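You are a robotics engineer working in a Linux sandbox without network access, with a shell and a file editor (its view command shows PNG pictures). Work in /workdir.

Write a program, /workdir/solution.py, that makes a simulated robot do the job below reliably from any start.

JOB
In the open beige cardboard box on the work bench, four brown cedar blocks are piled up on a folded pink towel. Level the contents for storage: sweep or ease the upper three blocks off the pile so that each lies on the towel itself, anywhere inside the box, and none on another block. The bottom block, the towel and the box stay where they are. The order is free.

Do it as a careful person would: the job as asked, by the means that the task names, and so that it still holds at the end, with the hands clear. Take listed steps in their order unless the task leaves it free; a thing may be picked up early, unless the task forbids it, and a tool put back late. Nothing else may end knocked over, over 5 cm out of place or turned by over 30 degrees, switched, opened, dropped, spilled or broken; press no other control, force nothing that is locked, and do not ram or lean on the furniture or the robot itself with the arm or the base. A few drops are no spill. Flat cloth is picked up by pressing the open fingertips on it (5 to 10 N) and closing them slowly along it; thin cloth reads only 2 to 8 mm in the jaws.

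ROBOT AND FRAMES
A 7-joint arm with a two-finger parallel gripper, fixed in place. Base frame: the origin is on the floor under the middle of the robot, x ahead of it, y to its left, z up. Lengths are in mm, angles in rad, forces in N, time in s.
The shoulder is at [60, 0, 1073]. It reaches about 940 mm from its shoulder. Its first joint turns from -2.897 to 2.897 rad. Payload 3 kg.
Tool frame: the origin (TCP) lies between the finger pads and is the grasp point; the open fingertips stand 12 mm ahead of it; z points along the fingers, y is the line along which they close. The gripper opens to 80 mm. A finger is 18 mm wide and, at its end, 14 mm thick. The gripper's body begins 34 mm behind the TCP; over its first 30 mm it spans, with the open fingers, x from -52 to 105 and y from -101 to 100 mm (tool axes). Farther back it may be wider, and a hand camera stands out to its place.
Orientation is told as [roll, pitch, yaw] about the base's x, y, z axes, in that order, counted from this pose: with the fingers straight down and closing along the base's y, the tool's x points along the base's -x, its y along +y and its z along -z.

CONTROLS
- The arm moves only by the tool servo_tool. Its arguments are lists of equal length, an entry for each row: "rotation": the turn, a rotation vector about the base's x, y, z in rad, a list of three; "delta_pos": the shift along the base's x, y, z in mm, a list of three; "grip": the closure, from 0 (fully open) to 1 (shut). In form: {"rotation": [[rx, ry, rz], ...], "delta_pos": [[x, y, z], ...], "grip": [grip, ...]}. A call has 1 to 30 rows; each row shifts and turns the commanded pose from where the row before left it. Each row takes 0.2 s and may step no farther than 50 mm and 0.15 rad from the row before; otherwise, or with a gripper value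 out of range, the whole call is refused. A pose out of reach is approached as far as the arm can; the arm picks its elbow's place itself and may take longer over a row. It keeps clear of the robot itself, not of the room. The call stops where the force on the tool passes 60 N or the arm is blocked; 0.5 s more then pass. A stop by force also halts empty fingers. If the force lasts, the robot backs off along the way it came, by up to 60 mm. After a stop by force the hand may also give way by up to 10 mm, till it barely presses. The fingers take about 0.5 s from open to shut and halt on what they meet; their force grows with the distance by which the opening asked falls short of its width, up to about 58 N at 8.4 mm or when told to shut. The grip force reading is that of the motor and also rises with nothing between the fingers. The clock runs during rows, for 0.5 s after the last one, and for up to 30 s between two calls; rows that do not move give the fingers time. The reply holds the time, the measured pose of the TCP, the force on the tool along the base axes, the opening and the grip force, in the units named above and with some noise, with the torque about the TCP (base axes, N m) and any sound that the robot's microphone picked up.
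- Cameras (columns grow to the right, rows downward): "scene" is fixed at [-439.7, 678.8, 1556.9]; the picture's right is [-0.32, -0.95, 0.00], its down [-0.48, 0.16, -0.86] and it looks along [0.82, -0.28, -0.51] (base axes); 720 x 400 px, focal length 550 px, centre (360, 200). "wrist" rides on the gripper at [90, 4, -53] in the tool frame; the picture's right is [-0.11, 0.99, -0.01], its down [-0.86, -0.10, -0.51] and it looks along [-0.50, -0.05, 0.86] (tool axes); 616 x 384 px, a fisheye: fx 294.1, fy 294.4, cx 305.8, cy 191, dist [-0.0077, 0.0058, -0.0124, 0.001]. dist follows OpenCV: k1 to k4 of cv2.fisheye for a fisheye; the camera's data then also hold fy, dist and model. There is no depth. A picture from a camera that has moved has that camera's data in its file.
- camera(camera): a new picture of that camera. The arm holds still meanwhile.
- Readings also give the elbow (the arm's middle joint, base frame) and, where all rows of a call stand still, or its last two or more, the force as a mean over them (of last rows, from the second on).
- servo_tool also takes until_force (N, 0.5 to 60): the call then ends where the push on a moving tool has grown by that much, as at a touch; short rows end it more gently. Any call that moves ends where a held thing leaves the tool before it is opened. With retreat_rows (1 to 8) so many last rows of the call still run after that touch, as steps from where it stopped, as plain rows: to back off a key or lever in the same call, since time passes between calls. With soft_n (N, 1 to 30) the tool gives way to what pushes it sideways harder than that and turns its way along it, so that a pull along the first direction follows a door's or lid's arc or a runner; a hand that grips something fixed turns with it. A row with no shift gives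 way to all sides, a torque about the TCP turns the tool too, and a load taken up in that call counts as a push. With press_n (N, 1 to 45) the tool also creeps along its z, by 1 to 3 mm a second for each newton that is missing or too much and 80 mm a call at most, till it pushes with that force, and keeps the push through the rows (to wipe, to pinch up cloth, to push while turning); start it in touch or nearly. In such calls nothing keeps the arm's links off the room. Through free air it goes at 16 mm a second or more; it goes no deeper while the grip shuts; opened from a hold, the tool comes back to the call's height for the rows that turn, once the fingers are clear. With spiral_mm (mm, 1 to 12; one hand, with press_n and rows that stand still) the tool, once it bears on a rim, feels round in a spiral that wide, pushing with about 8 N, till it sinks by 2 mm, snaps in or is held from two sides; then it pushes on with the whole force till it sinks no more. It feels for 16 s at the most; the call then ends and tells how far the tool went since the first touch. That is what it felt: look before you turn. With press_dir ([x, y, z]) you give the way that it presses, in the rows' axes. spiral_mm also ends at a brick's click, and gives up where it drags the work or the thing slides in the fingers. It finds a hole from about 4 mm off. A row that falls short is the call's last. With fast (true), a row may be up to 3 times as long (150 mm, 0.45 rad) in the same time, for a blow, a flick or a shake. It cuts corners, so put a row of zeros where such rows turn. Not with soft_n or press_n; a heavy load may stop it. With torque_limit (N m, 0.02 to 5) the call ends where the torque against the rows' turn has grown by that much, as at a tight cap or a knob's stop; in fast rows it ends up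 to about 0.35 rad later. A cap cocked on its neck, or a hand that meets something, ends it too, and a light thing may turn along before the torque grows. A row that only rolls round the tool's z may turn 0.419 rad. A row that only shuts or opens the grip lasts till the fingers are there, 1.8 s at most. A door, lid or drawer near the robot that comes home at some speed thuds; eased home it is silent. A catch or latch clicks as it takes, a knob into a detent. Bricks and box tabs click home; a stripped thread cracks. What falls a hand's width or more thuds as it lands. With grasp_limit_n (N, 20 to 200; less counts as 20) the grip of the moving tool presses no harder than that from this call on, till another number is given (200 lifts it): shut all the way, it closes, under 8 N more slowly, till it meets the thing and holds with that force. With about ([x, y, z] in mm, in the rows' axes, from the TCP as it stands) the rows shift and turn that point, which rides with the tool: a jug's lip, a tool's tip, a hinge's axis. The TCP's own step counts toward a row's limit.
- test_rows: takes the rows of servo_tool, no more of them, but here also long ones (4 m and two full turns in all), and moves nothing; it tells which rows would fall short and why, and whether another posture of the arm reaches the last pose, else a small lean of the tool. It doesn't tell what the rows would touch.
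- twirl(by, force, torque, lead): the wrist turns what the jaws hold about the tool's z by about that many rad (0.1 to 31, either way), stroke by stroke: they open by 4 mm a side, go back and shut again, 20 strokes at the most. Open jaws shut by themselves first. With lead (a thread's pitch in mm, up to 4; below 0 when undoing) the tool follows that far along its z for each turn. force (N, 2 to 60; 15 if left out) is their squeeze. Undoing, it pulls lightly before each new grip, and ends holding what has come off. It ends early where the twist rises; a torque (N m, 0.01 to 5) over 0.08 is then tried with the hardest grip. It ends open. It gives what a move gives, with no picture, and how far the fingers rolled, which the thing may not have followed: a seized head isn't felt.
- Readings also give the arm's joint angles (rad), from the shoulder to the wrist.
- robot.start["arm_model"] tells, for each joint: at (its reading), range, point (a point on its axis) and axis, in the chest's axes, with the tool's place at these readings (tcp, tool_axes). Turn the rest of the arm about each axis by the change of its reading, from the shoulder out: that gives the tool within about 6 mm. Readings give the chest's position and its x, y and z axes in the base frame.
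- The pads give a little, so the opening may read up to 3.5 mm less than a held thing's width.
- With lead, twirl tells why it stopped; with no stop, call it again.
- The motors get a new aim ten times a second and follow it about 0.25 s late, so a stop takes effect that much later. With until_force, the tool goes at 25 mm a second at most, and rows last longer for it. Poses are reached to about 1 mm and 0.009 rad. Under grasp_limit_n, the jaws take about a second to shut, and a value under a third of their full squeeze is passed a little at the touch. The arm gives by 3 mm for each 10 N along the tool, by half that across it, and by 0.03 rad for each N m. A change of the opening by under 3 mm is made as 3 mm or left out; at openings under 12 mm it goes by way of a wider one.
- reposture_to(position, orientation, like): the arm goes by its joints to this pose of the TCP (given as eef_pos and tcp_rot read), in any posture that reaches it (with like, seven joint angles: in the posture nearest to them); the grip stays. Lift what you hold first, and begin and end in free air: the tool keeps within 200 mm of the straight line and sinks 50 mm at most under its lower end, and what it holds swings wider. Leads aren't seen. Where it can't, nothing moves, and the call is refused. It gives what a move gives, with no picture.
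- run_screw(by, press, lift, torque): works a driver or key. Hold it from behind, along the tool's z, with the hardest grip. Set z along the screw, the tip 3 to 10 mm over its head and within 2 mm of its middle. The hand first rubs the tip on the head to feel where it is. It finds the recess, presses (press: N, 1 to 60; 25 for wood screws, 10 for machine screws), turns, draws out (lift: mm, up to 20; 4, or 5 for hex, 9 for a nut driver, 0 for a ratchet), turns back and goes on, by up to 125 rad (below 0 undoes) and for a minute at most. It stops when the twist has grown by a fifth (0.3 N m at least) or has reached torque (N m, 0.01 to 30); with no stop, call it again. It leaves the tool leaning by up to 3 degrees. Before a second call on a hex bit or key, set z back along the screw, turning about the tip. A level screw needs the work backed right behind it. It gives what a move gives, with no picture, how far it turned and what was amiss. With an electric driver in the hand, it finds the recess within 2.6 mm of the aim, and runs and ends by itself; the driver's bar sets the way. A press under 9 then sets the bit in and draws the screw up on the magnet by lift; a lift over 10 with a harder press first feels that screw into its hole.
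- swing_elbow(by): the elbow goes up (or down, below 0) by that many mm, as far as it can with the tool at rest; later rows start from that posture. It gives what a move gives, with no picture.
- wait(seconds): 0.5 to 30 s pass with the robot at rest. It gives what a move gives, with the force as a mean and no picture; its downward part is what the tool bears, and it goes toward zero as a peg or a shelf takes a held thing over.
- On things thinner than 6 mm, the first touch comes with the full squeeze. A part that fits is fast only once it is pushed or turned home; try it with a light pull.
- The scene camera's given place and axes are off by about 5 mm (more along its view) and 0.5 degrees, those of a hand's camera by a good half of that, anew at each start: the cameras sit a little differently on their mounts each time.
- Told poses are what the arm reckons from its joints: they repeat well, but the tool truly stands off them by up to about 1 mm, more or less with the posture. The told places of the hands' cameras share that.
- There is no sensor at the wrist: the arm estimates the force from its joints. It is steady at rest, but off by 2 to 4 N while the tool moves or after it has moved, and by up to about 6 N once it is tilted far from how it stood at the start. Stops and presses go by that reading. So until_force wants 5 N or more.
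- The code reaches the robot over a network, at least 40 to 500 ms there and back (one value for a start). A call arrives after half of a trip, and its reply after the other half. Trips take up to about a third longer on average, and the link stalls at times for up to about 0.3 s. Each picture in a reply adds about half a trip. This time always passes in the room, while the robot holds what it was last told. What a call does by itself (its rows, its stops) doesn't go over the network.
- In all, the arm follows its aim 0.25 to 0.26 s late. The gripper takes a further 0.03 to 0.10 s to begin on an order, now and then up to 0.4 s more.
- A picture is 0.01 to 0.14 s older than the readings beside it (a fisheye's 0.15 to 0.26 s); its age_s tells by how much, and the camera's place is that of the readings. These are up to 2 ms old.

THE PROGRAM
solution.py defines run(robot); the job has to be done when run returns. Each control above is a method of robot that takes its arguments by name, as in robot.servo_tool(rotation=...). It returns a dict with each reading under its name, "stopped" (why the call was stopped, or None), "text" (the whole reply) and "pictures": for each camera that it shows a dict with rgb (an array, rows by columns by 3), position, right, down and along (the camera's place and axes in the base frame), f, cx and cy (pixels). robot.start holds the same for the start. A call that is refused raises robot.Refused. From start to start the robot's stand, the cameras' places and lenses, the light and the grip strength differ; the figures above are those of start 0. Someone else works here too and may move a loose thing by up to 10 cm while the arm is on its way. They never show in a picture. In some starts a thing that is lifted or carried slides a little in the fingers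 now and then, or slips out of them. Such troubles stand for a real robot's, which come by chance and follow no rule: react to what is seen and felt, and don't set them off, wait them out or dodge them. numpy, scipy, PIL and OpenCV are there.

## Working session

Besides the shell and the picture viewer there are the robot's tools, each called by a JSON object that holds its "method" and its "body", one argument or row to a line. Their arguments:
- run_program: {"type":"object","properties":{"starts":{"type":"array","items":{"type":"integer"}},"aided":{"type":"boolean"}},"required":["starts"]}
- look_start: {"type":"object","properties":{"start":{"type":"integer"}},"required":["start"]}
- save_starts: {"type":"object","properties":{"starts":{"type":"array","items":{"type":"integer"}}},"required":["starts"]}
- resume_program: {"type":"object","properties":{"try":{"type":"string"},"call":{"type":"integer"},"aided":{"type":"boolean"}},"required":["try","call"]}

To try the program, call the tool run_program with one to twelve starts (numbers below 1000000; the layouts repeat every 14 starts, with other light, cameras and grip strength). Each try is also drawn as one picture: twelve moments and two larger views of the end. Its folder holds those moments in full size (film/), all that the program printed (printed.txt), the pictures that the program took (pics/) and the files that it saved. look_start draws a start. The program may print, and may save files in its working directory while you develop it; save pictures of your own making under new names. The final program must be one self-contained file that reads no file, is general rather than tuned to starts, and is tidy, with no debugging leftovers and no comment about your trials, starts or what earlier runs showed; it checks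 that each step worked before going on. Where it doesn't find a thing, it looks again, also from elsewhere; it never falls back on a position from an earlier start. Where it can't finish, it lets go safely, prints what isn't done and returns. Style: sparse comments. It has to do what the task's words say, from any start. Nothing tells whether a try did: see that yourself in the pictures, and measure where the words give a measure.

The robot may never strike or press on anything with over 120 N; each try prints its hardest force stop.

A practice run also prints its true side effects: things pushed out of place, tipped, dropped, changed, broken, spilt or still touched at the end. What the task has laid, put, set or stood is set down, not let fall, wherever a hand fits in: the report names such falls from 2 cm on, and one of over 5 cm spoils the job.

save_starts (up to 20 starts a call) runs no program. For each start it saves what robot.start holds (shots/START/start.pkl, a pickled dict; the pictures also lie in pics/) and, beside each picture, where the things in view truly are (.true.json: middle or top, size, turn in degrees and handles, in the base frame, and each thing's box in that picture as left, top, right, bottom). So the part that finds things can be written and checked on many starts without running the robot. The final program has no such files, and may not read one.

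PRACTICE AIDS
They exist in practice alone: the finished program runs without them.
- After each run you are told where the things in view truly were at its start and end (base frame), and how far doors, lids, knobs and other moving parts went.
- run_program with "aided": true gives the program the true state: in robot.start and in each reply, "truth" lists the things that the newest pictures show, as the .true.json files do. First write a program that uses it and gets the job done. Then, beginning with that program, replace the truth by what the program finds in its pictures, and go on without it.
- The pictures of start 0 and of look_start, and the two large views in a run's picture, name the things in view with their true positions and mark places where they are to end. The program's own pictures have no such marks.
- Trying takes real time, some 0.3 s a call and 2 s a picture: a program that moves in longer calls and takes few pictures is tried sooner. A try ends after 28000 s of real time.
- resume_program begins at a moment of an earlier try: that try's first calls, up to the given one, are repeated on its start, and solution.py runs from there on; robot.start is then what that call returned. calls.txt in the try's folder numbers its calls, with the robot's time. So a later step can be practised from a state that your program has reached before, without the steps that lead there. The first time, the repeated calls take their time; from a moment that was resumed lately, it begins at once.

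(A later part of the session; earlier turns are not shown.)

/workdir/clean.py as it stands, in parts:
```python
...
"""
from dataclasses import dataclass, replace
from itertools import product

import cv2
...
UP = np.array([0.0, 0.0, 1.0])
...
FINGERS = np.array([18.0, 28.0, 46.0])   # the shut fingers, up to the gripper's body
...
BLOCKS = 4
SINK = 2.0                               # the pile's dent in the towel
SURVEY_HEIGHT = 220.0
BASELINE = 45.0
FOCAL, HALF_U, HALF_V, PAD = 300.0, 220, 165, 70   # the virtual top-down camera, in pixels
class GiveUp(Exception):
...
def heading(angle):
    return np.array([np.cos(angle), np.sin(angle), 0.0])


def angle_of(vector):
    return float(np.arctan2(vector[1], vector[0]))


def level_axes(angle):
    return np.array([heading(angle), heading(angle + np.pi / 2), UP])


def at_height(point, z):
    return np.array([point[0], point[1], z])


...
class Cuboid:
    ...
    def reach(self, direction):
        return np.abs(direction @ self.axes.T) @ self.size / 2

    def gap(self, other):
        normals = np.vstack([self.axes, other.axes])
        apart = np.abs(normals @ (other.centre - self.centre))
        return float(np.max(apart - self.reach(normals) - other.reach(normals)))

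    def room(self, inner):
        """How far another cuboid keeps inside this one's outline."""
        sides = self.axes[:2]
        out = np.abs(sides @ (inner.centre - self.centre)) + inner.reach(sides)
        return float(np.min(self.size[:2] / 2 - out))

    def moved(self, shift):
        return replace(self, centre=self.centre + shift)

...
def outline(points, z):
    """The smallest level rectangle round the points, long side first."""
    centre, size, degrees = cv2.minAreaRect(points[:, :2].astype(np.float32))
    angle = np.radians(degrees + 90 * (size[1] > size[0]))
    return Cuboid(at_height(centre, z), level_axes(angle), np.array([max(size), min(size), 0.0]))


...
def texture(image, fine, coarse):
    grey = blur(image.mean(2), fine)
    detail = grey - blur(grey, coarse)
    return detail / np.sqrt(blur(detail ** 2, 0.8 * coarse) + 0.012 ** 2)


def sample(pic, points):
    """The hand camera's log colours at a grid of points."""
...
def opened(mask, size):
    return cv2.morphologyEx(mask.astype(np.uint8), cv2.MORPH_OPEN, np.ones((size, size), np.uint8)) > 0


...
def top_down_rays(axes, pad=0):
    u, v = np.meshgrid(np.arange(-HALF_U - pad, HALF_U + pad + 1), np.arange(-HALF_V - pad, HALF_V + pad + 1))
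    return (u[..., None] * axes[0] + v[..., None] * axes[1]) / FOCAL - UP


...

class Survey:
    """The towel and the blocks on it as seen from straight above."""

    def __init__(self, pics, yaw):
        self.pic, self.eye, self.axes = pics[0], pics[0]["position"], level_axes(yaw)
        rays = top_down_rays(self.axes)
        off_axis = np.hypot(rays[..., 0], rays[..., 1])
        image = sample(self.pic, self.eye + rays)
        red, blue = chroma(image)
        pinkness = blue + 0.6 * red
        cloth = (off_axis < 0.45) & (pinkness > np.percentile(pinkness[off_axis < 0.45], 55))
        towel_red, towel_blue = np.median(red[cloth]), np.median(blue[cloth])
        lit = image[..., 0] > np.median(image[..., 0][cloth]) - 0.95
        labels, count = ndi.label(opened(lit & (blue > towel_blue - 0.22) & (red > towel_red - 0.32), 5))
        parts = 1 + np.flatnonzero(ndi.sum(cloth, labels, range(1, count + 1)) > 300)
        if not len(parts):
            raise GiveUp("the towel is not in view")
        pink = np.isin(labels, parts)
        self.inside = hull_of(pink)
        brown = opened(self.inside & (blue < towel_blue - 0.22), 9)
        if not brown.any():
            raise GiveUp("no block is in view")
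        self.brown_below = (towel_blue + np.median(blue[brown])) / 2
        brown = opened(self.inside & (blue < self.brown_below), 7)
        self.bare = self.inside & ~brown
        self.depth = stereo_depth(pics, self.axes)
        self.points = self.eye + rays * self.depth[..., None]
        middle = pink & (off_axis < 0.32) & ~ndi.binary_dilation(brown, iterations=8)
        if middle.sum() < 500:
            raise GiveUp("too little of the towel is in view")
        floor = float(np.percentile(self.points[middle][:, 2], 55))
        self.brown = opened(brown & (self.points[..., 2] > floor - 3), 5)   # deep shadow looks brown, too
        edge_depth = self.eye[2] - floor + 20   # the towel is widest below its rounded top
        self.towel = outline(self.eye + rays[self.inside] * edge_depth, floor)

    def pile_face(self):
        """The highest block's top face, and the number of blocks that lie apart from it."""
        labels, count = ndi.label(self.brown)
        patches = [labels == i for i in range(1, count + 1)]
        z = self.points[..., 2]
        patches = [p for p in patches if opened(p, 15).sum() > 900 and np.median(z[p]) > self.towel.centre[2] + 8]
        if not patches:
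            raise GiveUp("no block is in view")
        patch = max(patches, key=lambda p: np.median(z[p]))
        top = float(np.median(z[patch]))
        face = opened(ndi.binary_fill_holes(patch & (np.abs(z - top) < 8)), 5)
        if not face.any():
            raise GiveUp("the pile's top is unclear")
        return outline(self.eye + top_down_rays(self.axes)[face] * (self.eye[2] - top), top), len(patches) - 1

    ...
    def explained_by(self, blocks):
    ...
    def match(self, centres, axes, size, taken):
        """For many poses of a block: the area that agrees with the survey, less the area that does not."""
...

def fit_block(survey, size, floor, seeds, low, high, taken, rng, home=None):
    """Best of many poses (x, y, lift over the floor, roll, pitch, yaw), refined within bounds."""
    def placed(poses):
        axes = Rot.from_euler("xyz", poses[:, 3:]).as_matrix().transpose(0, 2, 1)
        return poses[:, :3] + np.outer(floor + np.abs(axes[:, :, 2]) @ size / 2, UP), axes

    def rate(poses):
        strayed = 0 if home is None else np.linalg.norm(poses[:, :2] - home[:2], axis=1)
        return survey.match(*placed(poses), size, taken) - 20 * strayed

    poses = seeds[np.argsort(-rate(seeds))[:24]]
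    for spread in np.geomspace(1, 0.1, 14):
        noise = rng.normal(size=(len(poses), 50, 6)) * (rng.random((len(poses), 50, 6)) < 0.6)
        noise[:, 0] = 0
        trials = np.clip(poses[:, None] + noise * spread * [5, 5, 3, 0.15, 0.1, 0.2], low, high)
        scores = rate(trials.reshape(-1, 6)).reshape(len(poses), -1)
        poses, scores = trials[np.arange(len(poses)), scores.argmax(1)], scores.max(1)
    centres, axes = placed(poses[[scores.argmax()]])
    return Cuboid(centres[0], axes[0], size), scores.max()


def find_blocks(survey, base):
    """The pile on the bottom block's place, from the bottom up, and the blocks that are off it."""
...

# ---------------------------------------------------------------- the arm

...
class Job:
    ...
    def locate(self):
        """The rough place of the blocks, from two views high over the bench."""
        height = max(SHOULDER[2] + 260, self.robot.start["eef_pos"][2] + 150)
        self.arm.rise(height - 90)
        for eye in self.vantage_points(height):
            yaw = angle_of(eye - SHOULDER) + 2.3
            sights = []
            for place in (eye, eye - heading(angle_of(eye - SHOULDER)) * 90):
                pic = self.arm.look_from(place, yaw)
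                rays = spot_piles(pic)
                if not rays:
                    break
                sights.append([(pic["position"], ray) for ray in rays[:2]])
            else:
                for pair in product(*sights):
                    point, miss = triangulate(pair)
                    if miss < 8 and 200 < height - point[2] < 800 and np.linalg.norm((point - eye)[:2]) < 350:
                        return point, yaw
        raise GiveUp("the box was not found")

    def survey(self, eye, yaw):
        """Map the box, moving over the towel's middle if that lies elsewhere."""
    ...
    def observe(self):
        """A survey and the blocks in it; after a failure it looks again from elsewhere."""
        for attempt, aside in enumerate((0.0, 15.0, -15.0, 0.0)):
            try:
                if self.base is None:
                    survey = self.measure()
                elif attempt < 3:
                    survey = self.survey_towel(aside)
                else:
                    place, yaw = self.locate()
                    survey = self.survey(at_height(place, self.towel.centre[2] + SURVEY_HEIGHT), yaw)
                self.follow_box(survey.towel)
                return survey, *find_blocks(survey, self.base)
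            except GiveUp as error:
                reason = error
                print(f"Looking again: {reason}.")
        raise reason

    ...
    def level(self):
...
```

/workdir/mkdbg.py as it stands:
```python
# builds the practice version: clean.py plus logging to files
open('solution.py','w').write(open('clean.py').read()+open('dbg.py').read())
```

View /workdir/pics/m.png

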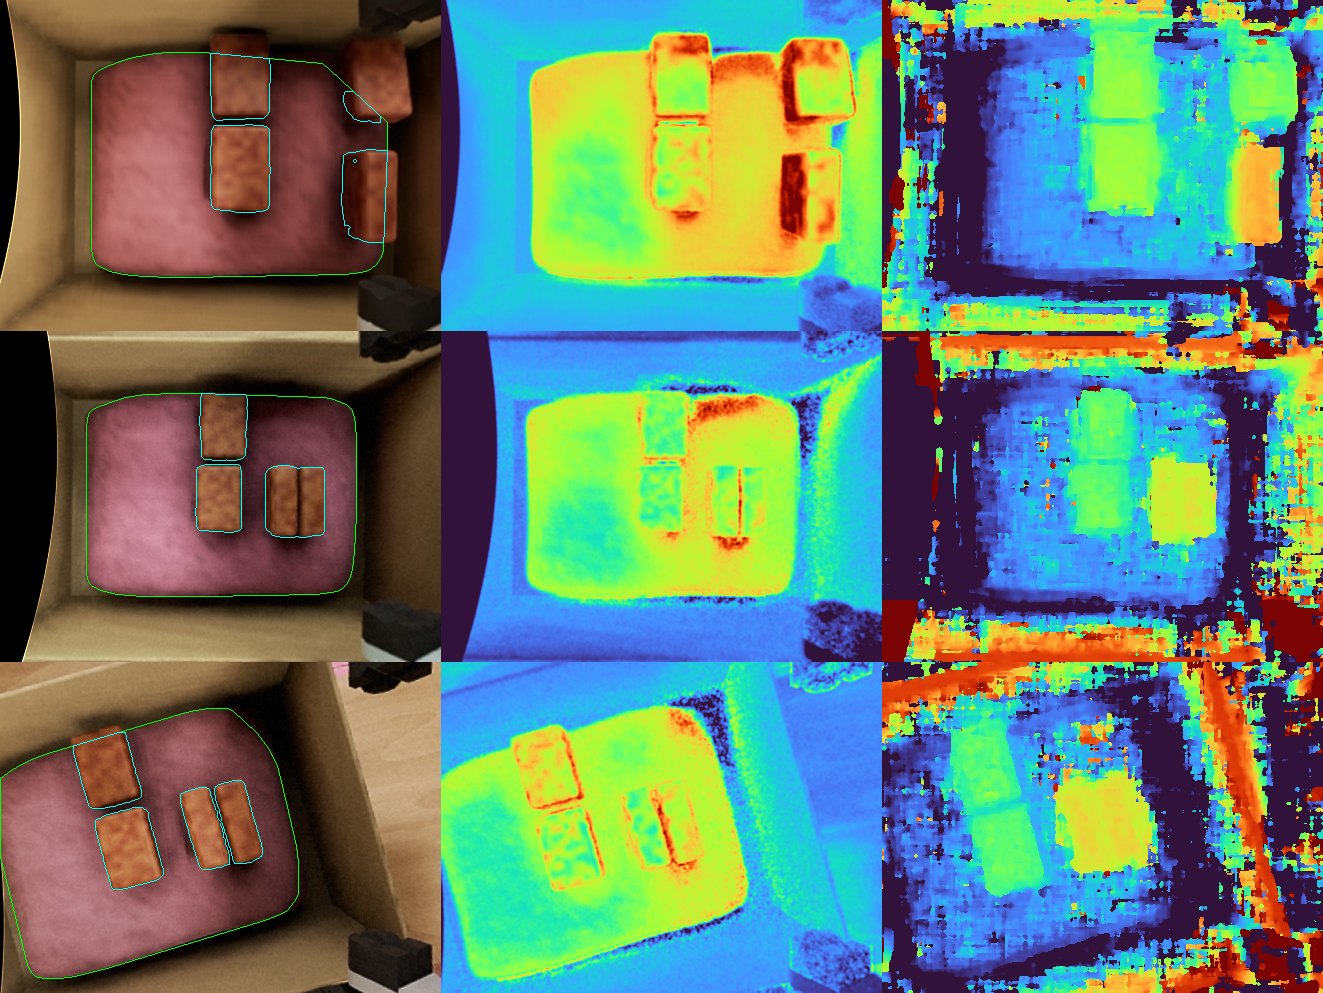

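```bash
cd /workdir && cp clean.py clean_v1.py && python3 - <<'EOF'
s=open('clean.py').read()

old=s[s.index("        self.brown = opened(brown & (self.points[..., 2] > floor - 3), 5)"):s.index("    def pile_face")]
s=s.replace(old,'''        edge_depth = self.eye[2] - floor + 20   # the towel is widest below its rounded top
        self.towel = outline(self.eye + rays[inside] * edge_depth, floor)
        over_towel = np.abs((self.points - self.towel.centre) @ self.towel.axes[:2].T) < self.towel.size[:2] / 2 + 8
        brown |= opened(over_towel.all(2) & (blue < self.brown_below) & (red > np.median(red[brown]) - 0.13), 9)
        self.brown = opened(brown & (self.points[..., 2] > floor - 3), 5)   # deep shadow looks brown, too
        self.bare = inside & ~brown

''').replace("        self.bare = self.inside & ~brown\n","").replace("self.inside","inside")

a=s.index('def fit_block('); b=s.index('# ---------------------------------------------------------------- the arm')
s=s[:a]+'''class Fitter:
    """Fits blocks to a survey. A pose is x, y, the lift over the towel, roll, pitch and yaw."""

    def __init__(self, survey, base):
        self.survey, self.base, self.size = survey, base, base.size
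        self.floor = base.centre[2] - base.size[2] / 2 + SINK
        self.rng = np.random.default_rng(0)

    def placed(self, poses):
        axes = Rot.from_euler("xyz", poses[:, 3:]).as_matrix().transpose(0, 2, 1)
        return poses[:, :3] + np.outer(self.floor + np.abs(axes[:, :, 2]) @ self.size / 2, UP), axes

    def block(self, pose):
        centres, axes = self.placed(pose[None])
        return Cuboid(centres[0], axes[0], self.size)

    def refine(self, seeds, low, high, others, penalty):
        taken = self.survey.explained_by(others)
        core = (np.indices((3, 3, 3)).reshape(3, -1).T - 1) * (self.size / 2 - 3)

        def rate(poses):
            centres, axes = self.placed(poses)
            points = centres[:, None] + core @ axes
            overlap = sum((np.abs((points - b.centre) @ b.axes.T) < b.size / 2).all(2).sum(1) for b in others)
            return self.survey.match(centres, axes, self.size, taken) - 30 * overlap - penalty(poses)

        seeds = np.clip(seeds, low, high)
        poses = seeds[np.argsort(-rate(seeds))[:24]]
        for spread in np.geomspace(1, 0.1, 14):
            noise = self.rng.normal(size=(len(poses), 40, 6)) * (self.rng.random((len(poses), 40, 6)) < 0.6)
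            noise[:, 0] = 0
            trials = np.clip(poses[:, None] + noise * spread * [5, 5, 3, 0.15, 0.1, 0.2], low, high)
            scores = rate(trials.reshape(-1, 6)).reshape(len(poses), -1)
            poses, scores = trials[np.arange(len(poses)), scores.argmax(1)], scores.max(1)
        return poses[scores.argmax()], scores.max()

    def pile(self):
        """The blocks on the bottom block's place, from the bottom up."""
        length, width, thick = self.size
        home = np.array([*self.base.centre[:2], 0, 0, 0, angle_of(self.base.axes[0])])
        slack = np.array([25, 25, 10, 0.25, 0.2, 0.6])
        low, high = home - slack, home + slack + [0, 0, (BLOCKS - 1) * thick, 0, 0, 0]
        seeds = self.rng.uniform(low, high, (3000, 6)) * [1, 1, 1, 0, 0, 1]
        pose, score = self.refine(seeds, low, high, [], lambda p: 20 * np.linalg.norm(p[:, :2] - home[:2], axis=1))
        if score < 0.2 * length * width:
            raise GiveUp("the pile is not in its place")
        top = self.block(pose)
        below = int(np.clip(np.rint((top.centre[2] - self.base.centre[2]) / thick), 0, BLOCKS - 1))
        return [self.base.moved(UP * thick * i) for i in range(below)] + [top]

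    def loose(self, pile, on_edge_first):
        """The blocks that are off the pile, fitted one by one and then once more, with their scores."""
        poses, scores = {}, {}
        for i in list(range(BLOCKS - len(pile))) * 2:
            others = pile + [self.block(pose) for j, pose in poses.items() if j != i]
            spots = self.survey.points[self.survey.brown & ~self.survey.explained_by(others)]
            if len(spots) < 100:
                return [], [-np.inf]
            seeds = self.rng.uniform(0, np.pi, (5000, 6))
            seeds[:, :3] = spots[self.rng.integers(len(spots), size=len(seeds))] * [1, 1, 0]
            seeds[:4000, 4] = seeds[4000:, 3] = seeds[:1000, 3] = 0
            seeds[1000:2500, 3] = np.pi / 2
            seeds[3500:4000, 2] = self.rng.uniform(0, self.size[1], 500)
            seeds[0] = poses.get(i, seeds[0])
            low, high = np.full(6, -np.inf), np.full(6, np.inf)
            low[2], high[2] = -16, self.size[1]
            if on_edge_first and not poses:
                low[3:5], high[3:5] = (1.3, -0.2), (1.85, 0.2)
            poses[i], scores[i] = self.refine(seeds, low, high, others, lambda p: 10 * np.maximum(p[:, 2] - 3, 0))
        return [self.block(pose) for pose in poses.values()], list(scores.values())

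    def blocks(self):
        pile = self.pile()
        # two blocks on edge, side by side, look much like one raised flat block
        readings = [self.loose(pile, on_edge_first) for on_edge_first in (False, True)]
        readings = [r for r in readings if all(score > 0.25 * self.size[0] * self.size[2] for score in r[1])]
        if not readings:
            raise GiveUp("not every block can be made out")
        return pile, max(readings, key=lambda r: sum(r[1]))[0]


# ---------------------------------------------------------------- strokes

@dataclass
class Stroke:
    kind: str
    start: np.ndarray   # of the fingertips
    end: np.ndarray
    result: Cuboid      # where the block should come to rest
    cost: float


class Planner:
    def __init__(self, towel, pile, loose, blocked):
        self.towel, self.pile, self.loose, self.blocked = towel, pile, loose, blocked
        self.length, self.width, self.thick = self.size = pile[0].size
        self.level = pile[0].centre[2] + self.thick / 2
        self.upright = [b for b in loose if not self.lies_flat(b)]

    def lies_flat(self, block):
        return abs(block.axes[2, 2]) > 0.87 and block.top < self.level + 0.55 * self.thick

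    def laid(self, place, yaw):
        return Cuboid(at_height(place, self.level - self.thick / 2), level_axes(yaw), self.size)

    def cheapest(self, kind, paths, result, others):
        """A list of the best stroke among the (start, end, cost) paths; empty if the fingers have no room."""
        cost = 1 + 1.5 * np.exp(-self.towel.room(result) / 5)
        if self.lies_flat(result):
            cost += 4 * np.exp(-min(result.gap(b) for b in others) / 4)
        strokes = []
        for start, end, extra in paths:
            swept = Cuboid(at_height((start + end) / 2, start[2] + FINGERS[2] / 2), level_axes(angle_of(end - start)),
                           FINGERS + [np.linalg.norm((end - start)[:2]), 0, 0])
            clear = min(swept.gap(b) for b in others)
            if clear > 2 and self.towel.room(swept) > -6 and all(np.linalg.norm(start - p) > 4 for p in self.blocked):
                strokes.append(Stroke(kind, start, end, result, cost + extra + 2 * np.exp(1 - clear / 2)))
        return sorted(strokes, key=lambda s: s.cost)[:1]

    def sweeps(self):
        """Strokes that sweep the top block off the pile."""
        *under, block = self.pile
        last = len(under) == 1
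        found = []
        for quarter in range(4):
            yaw = angle_of(block.axes[0])
            way, endwise = heading(yaw + quarter * np.pi / 2), quarter % 2 == 0
            edge = (under[0].centre - block.centre) @ way + under[0].reach(way)
            result = self.laid(block.centre + way * (edge + (block.reach(way) + 7 if last else 32)), yaw)
            # from higher up a block lands best sideways; the last one lands clear of the bottom block endwise
            awkward = 6 * (endwise != last)
            paths = []
            for run_up, height, cost in ((20, 0.42, 0), (20, 0.6, 0.5), (10, 0.42, 1), (5, 0.42, 2), (5, 0.6, 2.5)):
                middle = block.centre + UP * (height - 0.5) * self.thick - way * FINGERS[0] / 2
                paths.append((middle - way * (block.reach(way) + run_up),
                              middle + way * (edge + (10 if endwise else 15)), cost + awkward))
            found += self.cheapest("sweep", paths, result, under + self.loose)
        return found

    @staticmethod
    def hinge(block):
        """Which of a block's two longer axes lies more nearly level."""
        return int(abs(block.axes[1, 2]) < abs(block.axes[0, 2]))

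    def tips(self, block, others):
        """Strokes that roll a block over one of its level edges onto a broad face."""
        hinge, found = self.hinge(block), []
        tall = self.size[1 - hinge]
        for turn in (np.pi / 2, -np.pi / 2):
            yaw = angle_of(block.axes[hinge]) + turn
            way, side = level_axes(yaw)[:2]
            to_go = 1 - np.arctan2(block.axes[2] @ way, block.axes[2, 2]) % np.pi / np.pi
            if to_go > 0.7:     # it leans far the other way
                continue
            travel = (tall + self.thick) * to_go + 4
            result = self.laid(block.centre + way * travel, yaw + np.pi / 2 * (1 - hinge))
            z = max(min(block.top, self.level - self.thick + tall) - 9, self.level + 5)
            paths = []
            for offset in (0, 10, -10):
                middle = at_height(block.centre, z) + side * offset - way * FINGERS[0] / 2
                paths.append((middle - way * (block.reach(way) + 5),
                              middle + way * max(travel - tall / 2 + 4, 12) + UP * 6, abs(offset) / 20))
            found += self.cheapest("tip", paths, result, others)
        return found

    def slides(self, block, others):
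        """Strokes that push a block along itself, off its prop or to where it can be tipped."""
        rubbing = min(0, *(block.gap(b) for b in others)) - 4
        aside = (FINGERS[1] - self.thick) / 2
        found = []
        for turn in (0, np.pi):
            way, side = level_axes(angle_of(block.axes[self.hinge(block)]) + turn)[:2]
            for travel in (18, 35, self.length + 8):
                result = block.moved(way * travel)
                if min(result.gap(b) for b in others) < rubbing:
                    break
                dropped = self.laid(result.centre, angle_of(block.axes[0]))
                if abs(block.axes[2, 2]) > 0.6 and min(dropped.gap(b) for b in others) > 2:
                    result = dropped
                paths = []
                for offset in (0, aside + 4, -aside - 4, aside + 7, -aside - 7):
                    start = (at_height(block.centre, max(self.level + 5.5, block.centre[2])) + side * offset
                             - way * (block.reach(way) + FINGERS[0] / 2))
                    paths.append((start - way * 6, start + way * travel, 0.5 + travel / 100 + abs(offset) / 15))
                found += self.cheapest("slide", paths, result, others)
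        return found

    def laying(self):
        """The first of the cheapest series of tips and slides that lays the loose blocks flat."""
        order = itertools.count()
        best, least = None, STUCK * len(self.upright)
        queue = [(0, next(order), 0, None, self.loose, ())]
        for _ in range(800):
            if not queue or queue[0][0] >= least:
                break
            _, _, spent, first, blocks, slid = heapq.heappop(queue)
            for i, block in enumerate(blocks):
                if self.lies_flat(block):
                    continue
                others = self.pile + blocks[:i] + blocks[i + 1:]
                for stroke in self.tips(block, others) + ([] if i in slid else self.slides(block, others)):
                    after, cost = blocks[:i] + [stroke.result] + blocks[i + 1:], spent + stroke.cost
                    left = sum(not self.lies_flat(b) for b in after)
                    if cost + STUCK * left < least:
                        best, least = first or stroke, cost + STUCK * left
                    heapq.heappush(queue, (cost + 1.5 * left, next(order), cost, first or stroke, after, (*slid, i)))
        return best

    def best(self):
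        sweep = min(self.sweeps() if len(self.pile) > 1 else [], key=lambda s: s.cost, default=None)
        return sweep if sweep and sweep.cost < 7 else self.laying() or sweep


'''+s[b:]
s=s.replace("from dataclasses import dataclass, replace\nfrom itertools import product\n","import heapq\nimport itertools\nfrom dataclasses import dataclass, replace\n").replace("in product(","in itertools.product(")
s=s.replace("return survey, *find_blocks(survey, self.base)","return survey, *Fitter(survey, self.base).blocks()")
s=s.replace("SURVEY_HEIGHT = 220.0\n","STUCK = 20.0                             # the cost, in strokes, of a block left on its edge\nSURVEY_HEIGHT = 220.0\n")
open('clean.py','w').write(s)
EOF
cat > t5.py <<'EOF'
import pickle,sys,re,time,numpy as np,clean as S
from multiprocessing import Pool
def one(run):
    D=pickle.load(open(f'runs/{run}/surveys.pkl','rb'))
    line=[l for l in open(f'runs/{run}/log.txt') if l.startswith('base')][0]
    c,size=[np.array(x.split(),float) for x in re.findall(r'\[(.*?)\]',line)[:2]]
    V=[S.Survey(d[0],d[1]) for d in D[1:]]
    f,_=V[0].pile_face(); base=S.Cuboid(c,f.axes,size); towel=V[0].towel; sg=np.sign(towel.axes[0,0])
    def fmt(b):
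        q=towel.axes@(b.centre-c); return f"({sg*q[0]:.0f},{sg*q[1]:.0f},{q[2]:.0f} t{np.degrees(np.arccos(min(1,abs(b.axes[2,2])))):.0f})"
    o=run+'\n'
    for v in V[1:]:
        t=time.time()
        try: pile,loose=S.Fitter(v,base).blocks()
        except S.GiveUp as e: o+=f'  {e}\n'; continue
        if len(pile)==4: continue
        t1=time.time(); s=S.Planner(towel,pile,loose,[]).best()
        o+=f" n{len(pile)}"+''.join(map(fmt,pile[-1:]+loose))+(f" {s.kind} {s.cost:.1f}{fmt(s.result)}" if s else '')+f" {t1-t:.0f}+{time.time()-t1:.0f}s\n"
    return o
with Pool(4) as p: print(''.join(p.map(one,sys.argv[1:])))
EOF
nproc; OMP_NUM_THREADS=1 python3 t5.py 011_start0 011_start5 011_start7 010_start4 010_start9 011_start6
```

```text
2
011_start0
  not every block can be made out
  not every block can be made out
  not every block can be made out
  not every block can be made out
  not every block can be made out
  not every block can be made out
011_start5
 n2(-1,1,16 t3)(-44,-1,5 t89)(-59,-1,5 t89) sweep 2.2(-2,53,0 t0) 6+0s
 n2(-1,1,16 t3)(-43,-0,5 t87)(-60,-2,4 t89) sweep 2.2(-1,53,0 t0) 5+0s
 n1(-0,1,-1 t4)(-43,-1,4 t89)(-3,52,-2 t8)(-63,-0,5 t65) slide 3.2(-63,53,5 t65) 8+0s
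011_start7
 n2(-1,0,20 t2)(-65,-0,6 t86)(-86,0,7 t85) sweep 3.3(-0,64,0 t0) 6+0s
 n1(-1,2,-1 t1)(-63,1,7 t89)(-1,64,-2 t3)(-83,1,8 t87) slide 2.9(-63,-34,7 t89) 8+0s
 n1(-2,2,-1 t2)(-87,1,7 t84)(-61,63,2 t88)(-2,65,-4 t5) slide 2.2(-87,-17,7 t84) 8+0s
 n1(-2,2,-2 t3)(-85,-16,8 t86)(-2,65,-3 t5)(-61,62,3 t88) tip 1.4(-52,-15,-2 t0) 9+0s
 n1(1,1,-4 t11)(-84,-16,9 t86)(-2,66,-4 t11)(-97,64,-6 t13) tip 1.4(-51,-13,-4 t0) 8+0s
 n1(-0,1,-1 t3)(-0,65,-3 t5)(-85,-16,7 t85)(-97,63,-5 t10) tip 1.2(-52,-15,-1 t0) 5+0s
 n1(-1,3,-1 t6)(-85,-15,7 t85)(-0,65,-3 t7)(-97,63,-6 t8) tip 1.3(-53,-14,-1 t0) 4+0s
 n1(-1,1,-1 t1)(-85,-15,7 t87)(-1,65,-3 t3)(-97,64,-6 t10) tip 1.3(-52,-14,-1 t0) 6+0s
010_start4
 n2(-1,0,18 t2)(-60,-2,5 t88)(-79,-3,6 t85) sweep 2.2(0,58,0 t0) 6+0s
 n1(-1,0,-2 t2)(-60,-1,5 t89)(1,57,-3 t5)(-78,-2,5 t89) slide 3.7(-65,57,5 t89) 8+0s
 n1(-0,0,-3 t4)(-78,-54,5 t86)(1,57,-4 t4)(-58,-3,4 t85) slide 2.7(-59,15,4 t85) 7+0s
 n1(-0,0,-2 t2)(-78,-54,5 t86)(1,58,-3 t1)(-57,16,5 t86) tip 1.5(-47,-52,-2 t0) 8+0s
 n1(-2,1,-3 t3)(-57,14,4 t86)(-44,-51,-2 t1)(0,58,-3 t3) tip 1.9(-90,13,-3 t0) 8+0s
 n1(-0,-0,-3 t2)(-95,16,-1 t1)(-45,-51,-1 t3)(1,58,-3 t5) 8+0s
010_start9
 n2(1,0,19 t1)(-45,2,9 t85)(-75,1,10 t73) sweep 2.9(2,58,0 t0) 6+0s
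 n1(0,1,1 t1)(-45,2,9 t87)(-3,61,-0 t8)(-75,0,10 t73) slide 2.8(-44,37,9 t87) 7+0s
 n1(1,2,1 t3)(-5,61,-2 t4)(-73,1,9 t82)(-46,63,6 t71) tip 1.6(-44,2,1 t0) 6+0s
 n1(1,2,2 t2)(-77,61,-1 t4)(-4,64,-1 t11)(-72,1,10 t84) tip 1.7(-43,1,2 t0) 5+0s
 n1(-0,1,1 t2)(-41,2,0 t1)(-77,62,-3 t8)(-5,61,-2 t8) 5+0s
011_start6
 n3(-12,1,36 t1)(-57,-0,9 t78) sweep 1.5(51,2,0 t0) 2+0s
 n2(-0,1,18 t2)(-56,0,8 t83)(35,-40,-0 t3) sweep 2.8(-7,62,0 t0) 3+0s
 n1(-0,1,-1 t3)(-56,-0,8 t83)(35,-41,-0 t1)(-15,72,-4 t14) tip 1.1(-91,-0,-1 t0) 4+0s
 n1(-0,1,-1 t5)(-97,-0,0 t1)(35,-40,0 t1)(-16,73,-3 t9) 4+0s
```

```bash
cd /workdir && cat > t6.py <<'EOF'
import pickle,sys,re,time,numpy as np,clean as S
run=sys.argv[1]
D=pickle.load(open(f'runs/{run}/surveys.pkl','rb')); print(len(D))
line=[l for l in open(f'runs/{run}/log.txt') if l.startswith('base')][0]
c,size=[np.array(x.split(),float) for x in re.findall(r'\[(.*?)\]',line)[:2]]
V=[S.Survey(d[0],d[1]) for d in D]
for v in V: print(v.eye.round(),v.towel.centre.round(),v.towel.size.round(), v.pile_face()[0].centre.round())
f,_=V[1].pile_face(); base=S.Cuboid(c,f.axes,size); towel=V[1].towel; sg=np.sign(towel.axes[0,0])
def fmt(b):
    q=towel.axes@(b.centre-c); return f"({sg*q[0]:.0f},{sg*q[1]:.0f},{q[2]:.0f} t{np.degrees(np.arccos(min(1,abs(b.axes[2,2])))):.0f})"
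for i in map(int,sys.argv[2:]):
    F=S.Fitter(V[i],base); pile=F.pile(); print(len(pile),fmt(pile[-1]))
    for e in (0,1):
        b,sc=F.loose(pile,e); print(''.join(map(fmt,b)),np.round(sc))
EOF
python3 t6.py 011_start0 2 3
```

```text
8
[ 473.  496. 1123.] [470. 501. 906.] [236. 178.   0.] [473. 497. 979.]
[ 472.  498. 1120.] [471. 500. 905.] [232. 175.   0.] [474. 496. 976.]
[ 473.  497. 1121.] [471. 500. 896.] [241. 182.   0.] [473. 496. 937.]
[ 472.  498. 1122.] [471. 500. 896.] [242. 182.   0.] [397. 508. 934.]
[ 458.  500. 1122.] [470. 500. 898.] [239. 181.   0.] [408. 506. 932.]
[ 487.  496. 1122.] [471. 499. 895.] [242. 182.   0.] [397. 507. 934.]
[ 408.  505. 1122.] [470. 501. 900.] [240. 181.   0.] [407. 506. 933.]
[ 471.  500. 1116.] [471. 500. 898.] [241. 181.   0.] [397. 508. 934.]
2 (-1,0,15 t2)
(-67,-1,11 t2)(-14,104,14 t70) [1708. -299.]
(-57,0,1 t86)(-69,-3,9 t15) [104. 665.]
1 (-1,1,-6 t4)
(-68,-0,11 t4)(-74,-3,-4 t7)(-0,84,4 t90) [1557.    0. -126.]
(-57,0,1 t89)(-83,-1,4 t58)(-0,84,3 t90) [ 966.  748. -121.]
```

```bash
cd /workdir && cat > t7.py <<'EOF'
import pickle,sys,json,numpy as np,clean as S,cv2
from scipy import ndimage as ndi
raw={}
sm=S.smooth_costs
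def keep(c,*a): raw['c']=c; return sm(c,*a)
S.smooth_costs=keep
out=[]
for run in ['011_start%d'%i for i in (0,1,3,5,6,7,8)]+['010_start%d'%i for i in (2,4,9)]:
    s=run.split('start')[1]
    B=sorted([x for x in json.load(open(f'shots/{s}/pics/000_scene.true.json'))['things'] if x['name']=='cedar block'],key=lambda x:-x['centre'][2])
    H=(B[0]['centre'][2]-B[-1]['centre'][2])/(len(B)-1); top=B[0]['centre'][2]+H/2; foot=top-4*H
    D=pickle.load(open(f'runs/{run}/surveys.pkl','rb'))
    o=f'{s} H{H:.1f}'
    for d in D[1:4]:
        v=S.Survey(d[0],d[1]); rays=S.top_down_rays(v.axes); off=np.hypot(rays[...,0],rays[...,1])
        m=v.bare&(off<0.3)&~ndi.binary_dilation(v.brown,iterations=10)
        depths=np.arange(105,265,1.5); a=v.eye[2]-depths[raw['c'][:,m].mean(1).argmin()]
        zs=v.towel.centre[2]+np.arange(-16,17,1.); res=[]
        sl=ndi.find_objects(m.astype(int))[0]
        for fine,coarse in ((0.8,3.5),(1.2,3)):
            sc=[]
            for z in zs:
                P=v.eye+rays[sl]*(v.eye[2]-z)
                T=[S.texture(S.sample(p,P),fine,coarse)[m[sl]] for p in d[0]]
                T=np.array([t/t.std() for t in T]); sc.append((T.mean(0)**2).mean())
            res.append((zs[np.argmax(sc)]-foot,max(sc)))
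        o+=f" | sgm{v.towel.centre[2]-foot:.1f} raw{a-foot:.1f} "+' '.join(f'{x:.1f}({y:.2f})' for x,y in res)
        if d is D[1]: o+=f" top{v.pile_face()[0].centre[2]-top:.1f}"
    print(o)
EOF
python3 t7.py
```

```text
0 H20.3 | sgm8.3 raw1.3 -1.7(0.39) -1.7(0.42) top-2.0 | sgm-0.5 raw-2.3 -2.5(0.49) -2.5(0.53) | sgm-0.6 raw-4.0 -1.6(0.54) -1.6(0.60)
1 H16.0 | sgm0.3 raw-0.3 -0.7(0.50) -0.7(0.53) top-1.5 | sgm1.2 raw-1.3 -1.8(0.50) -1.8(0.54) | sgm2.0 raw1.8 -0.0(0.54) -0.0(0.58)
3 H19.5 | sgm1.5 raw-1.6 -1.5(0.55) -1.5(0.56) top-1.7 | sgm-0.9 raw-2.9 -1.9(0.61) -1.9(0.62) | sgm-0.9 raw-4.0 -2.9(0.65) -2.9(0.67)
5 H17.3 | sgm2.6 raw1.3 1.6(0.52) 1.6(0.56) top0.4 | sgm-0.6 raw-0.6 -1.6(0.61) -1.6(0.66) | sgm-1.8 raw-3.8 -2.8(0.61) -2.8(0.66)
6 H19.3 | sgm2.5 raw0.7 -0.5(0.56) -0.5(0.57) top-1.0 | sgm-0.7 raw-1.4 -2.7(0.68) -2.7(0.69) | sgm1.8 raw-0.4 -0.2(0.71) -0.2(0.72)
7 H22.0 | sgm3.1 raw0.1 2.1(0.52) 2.1(0.53) top-2.1 | sgm-0.0 raw-0.9 -2.0(0.65) -1.0(0.65) | sgm-0.9 raw-2.7 -1.9(0.78) -1.9(0.80)
8 H19.7 | sgm4.0 raw3.1 2.0(0.44) 1.0(0.47) top-0.4 | sgm0.9 raw-3.2 -1.1(0.47) -1.1(0.50) | sgm3.5 raw3.9 -0.5(0.47) -0.5(0.51)
2 H16.3 | sgm1.3 raw0.6 0.3(0.56) 0.3(0.59) top-1.5 | sgm-0.8 raw-2.0 -0.8(0.57) -0.8(0.60) | sgm-0.2 raw-1.8 -1.2(0.62) -1.2(0.67)
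4 H21.7 | sgm5.6 raw1.6 1.6(0.46) 1.6(0.48) top0.1 | sgm2.2 raw-0.3 -0.8(0.57) -0.8(0.60) | sgm2.3 raw-0.3 -0.7(0.67) -0.7(0.72)
9 H17.7 | sgm-1.0 raw-1.1 -1.0(0.64) -1.0(0.65) top-0.0 | sgm-2.4 raw-3.4 -2.4(0.73) -2.4(0.75) | sgm-0.9 raw-3.3 -2.9(0.82) -2.9(0.84)
```

```bash
cd /workdir && python3 - <<'EOF'
s=open('clean.py').read()
s=s.replace('''class Survey:
''','''def cloth_height(pics, rays, mask, guess):
    """The level at which the views agree best on the faint weave."""
    eye, box = pics[0]["position"], ndi.find_objects(mask.astype(int))[0]

    def agreement(z):
        views = [texture(sample(pic, eye + rays[box] * (eye[2] - z)), 1.2, 3)[mask[box]] for pic in pics]
        return np.var(sum(view / view.std() for view in views))

    return max(guess + np.arange(-16, 10, 1.5), key=agreement)


class Survey:
''')
s=s.replace("floor = float(np.percentile(self.points[middle][:, 2], 55))","floor = cloth_height(pics, rays, middle, np.median(self.points[middle][:, 2]))")
s=s.replace("middle = pink & (off_axis < 0.32) & ~ndi.binary_dilation(brown, iterations=8)","middle = pink & (off_axis < 0.3) & ~ndi.binary_dilation(brown, iterations=10)")
s=s.replace("SINK = 2.0 ","SINK = 1.0 ").replace("floor + 20 ","floor + 18 ")
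s=s.replace('''            return self.survey.match(centres, axes, self.size, taken) - 30 * overlap - penalty(poses)
''','''            lean = np.arccos(np.clip(np.abs(axes[:, :, 2]).max(1), 0.95, 1))
            return self.survey.match(centres, axes, self.size, taken) - 30 * overlap - 200 * lean - penalty(poses)
''')
s=s.replace('''            seeds[:, :3] = spots[self.rng.integers(len(spots), size=len(seeds))] * [1, 1, 0]
''','''            seeds[:, :2] = spots[self.rng.integers(len(spots), size=len(seeds)), :2]
            seeds[:, 2] = self.rng.uniform(-6, 3, len(seeds))
''')
open('clean.py','w').write(s)
EOF
python3 mkdbg.py
```

```text
(no output)
```

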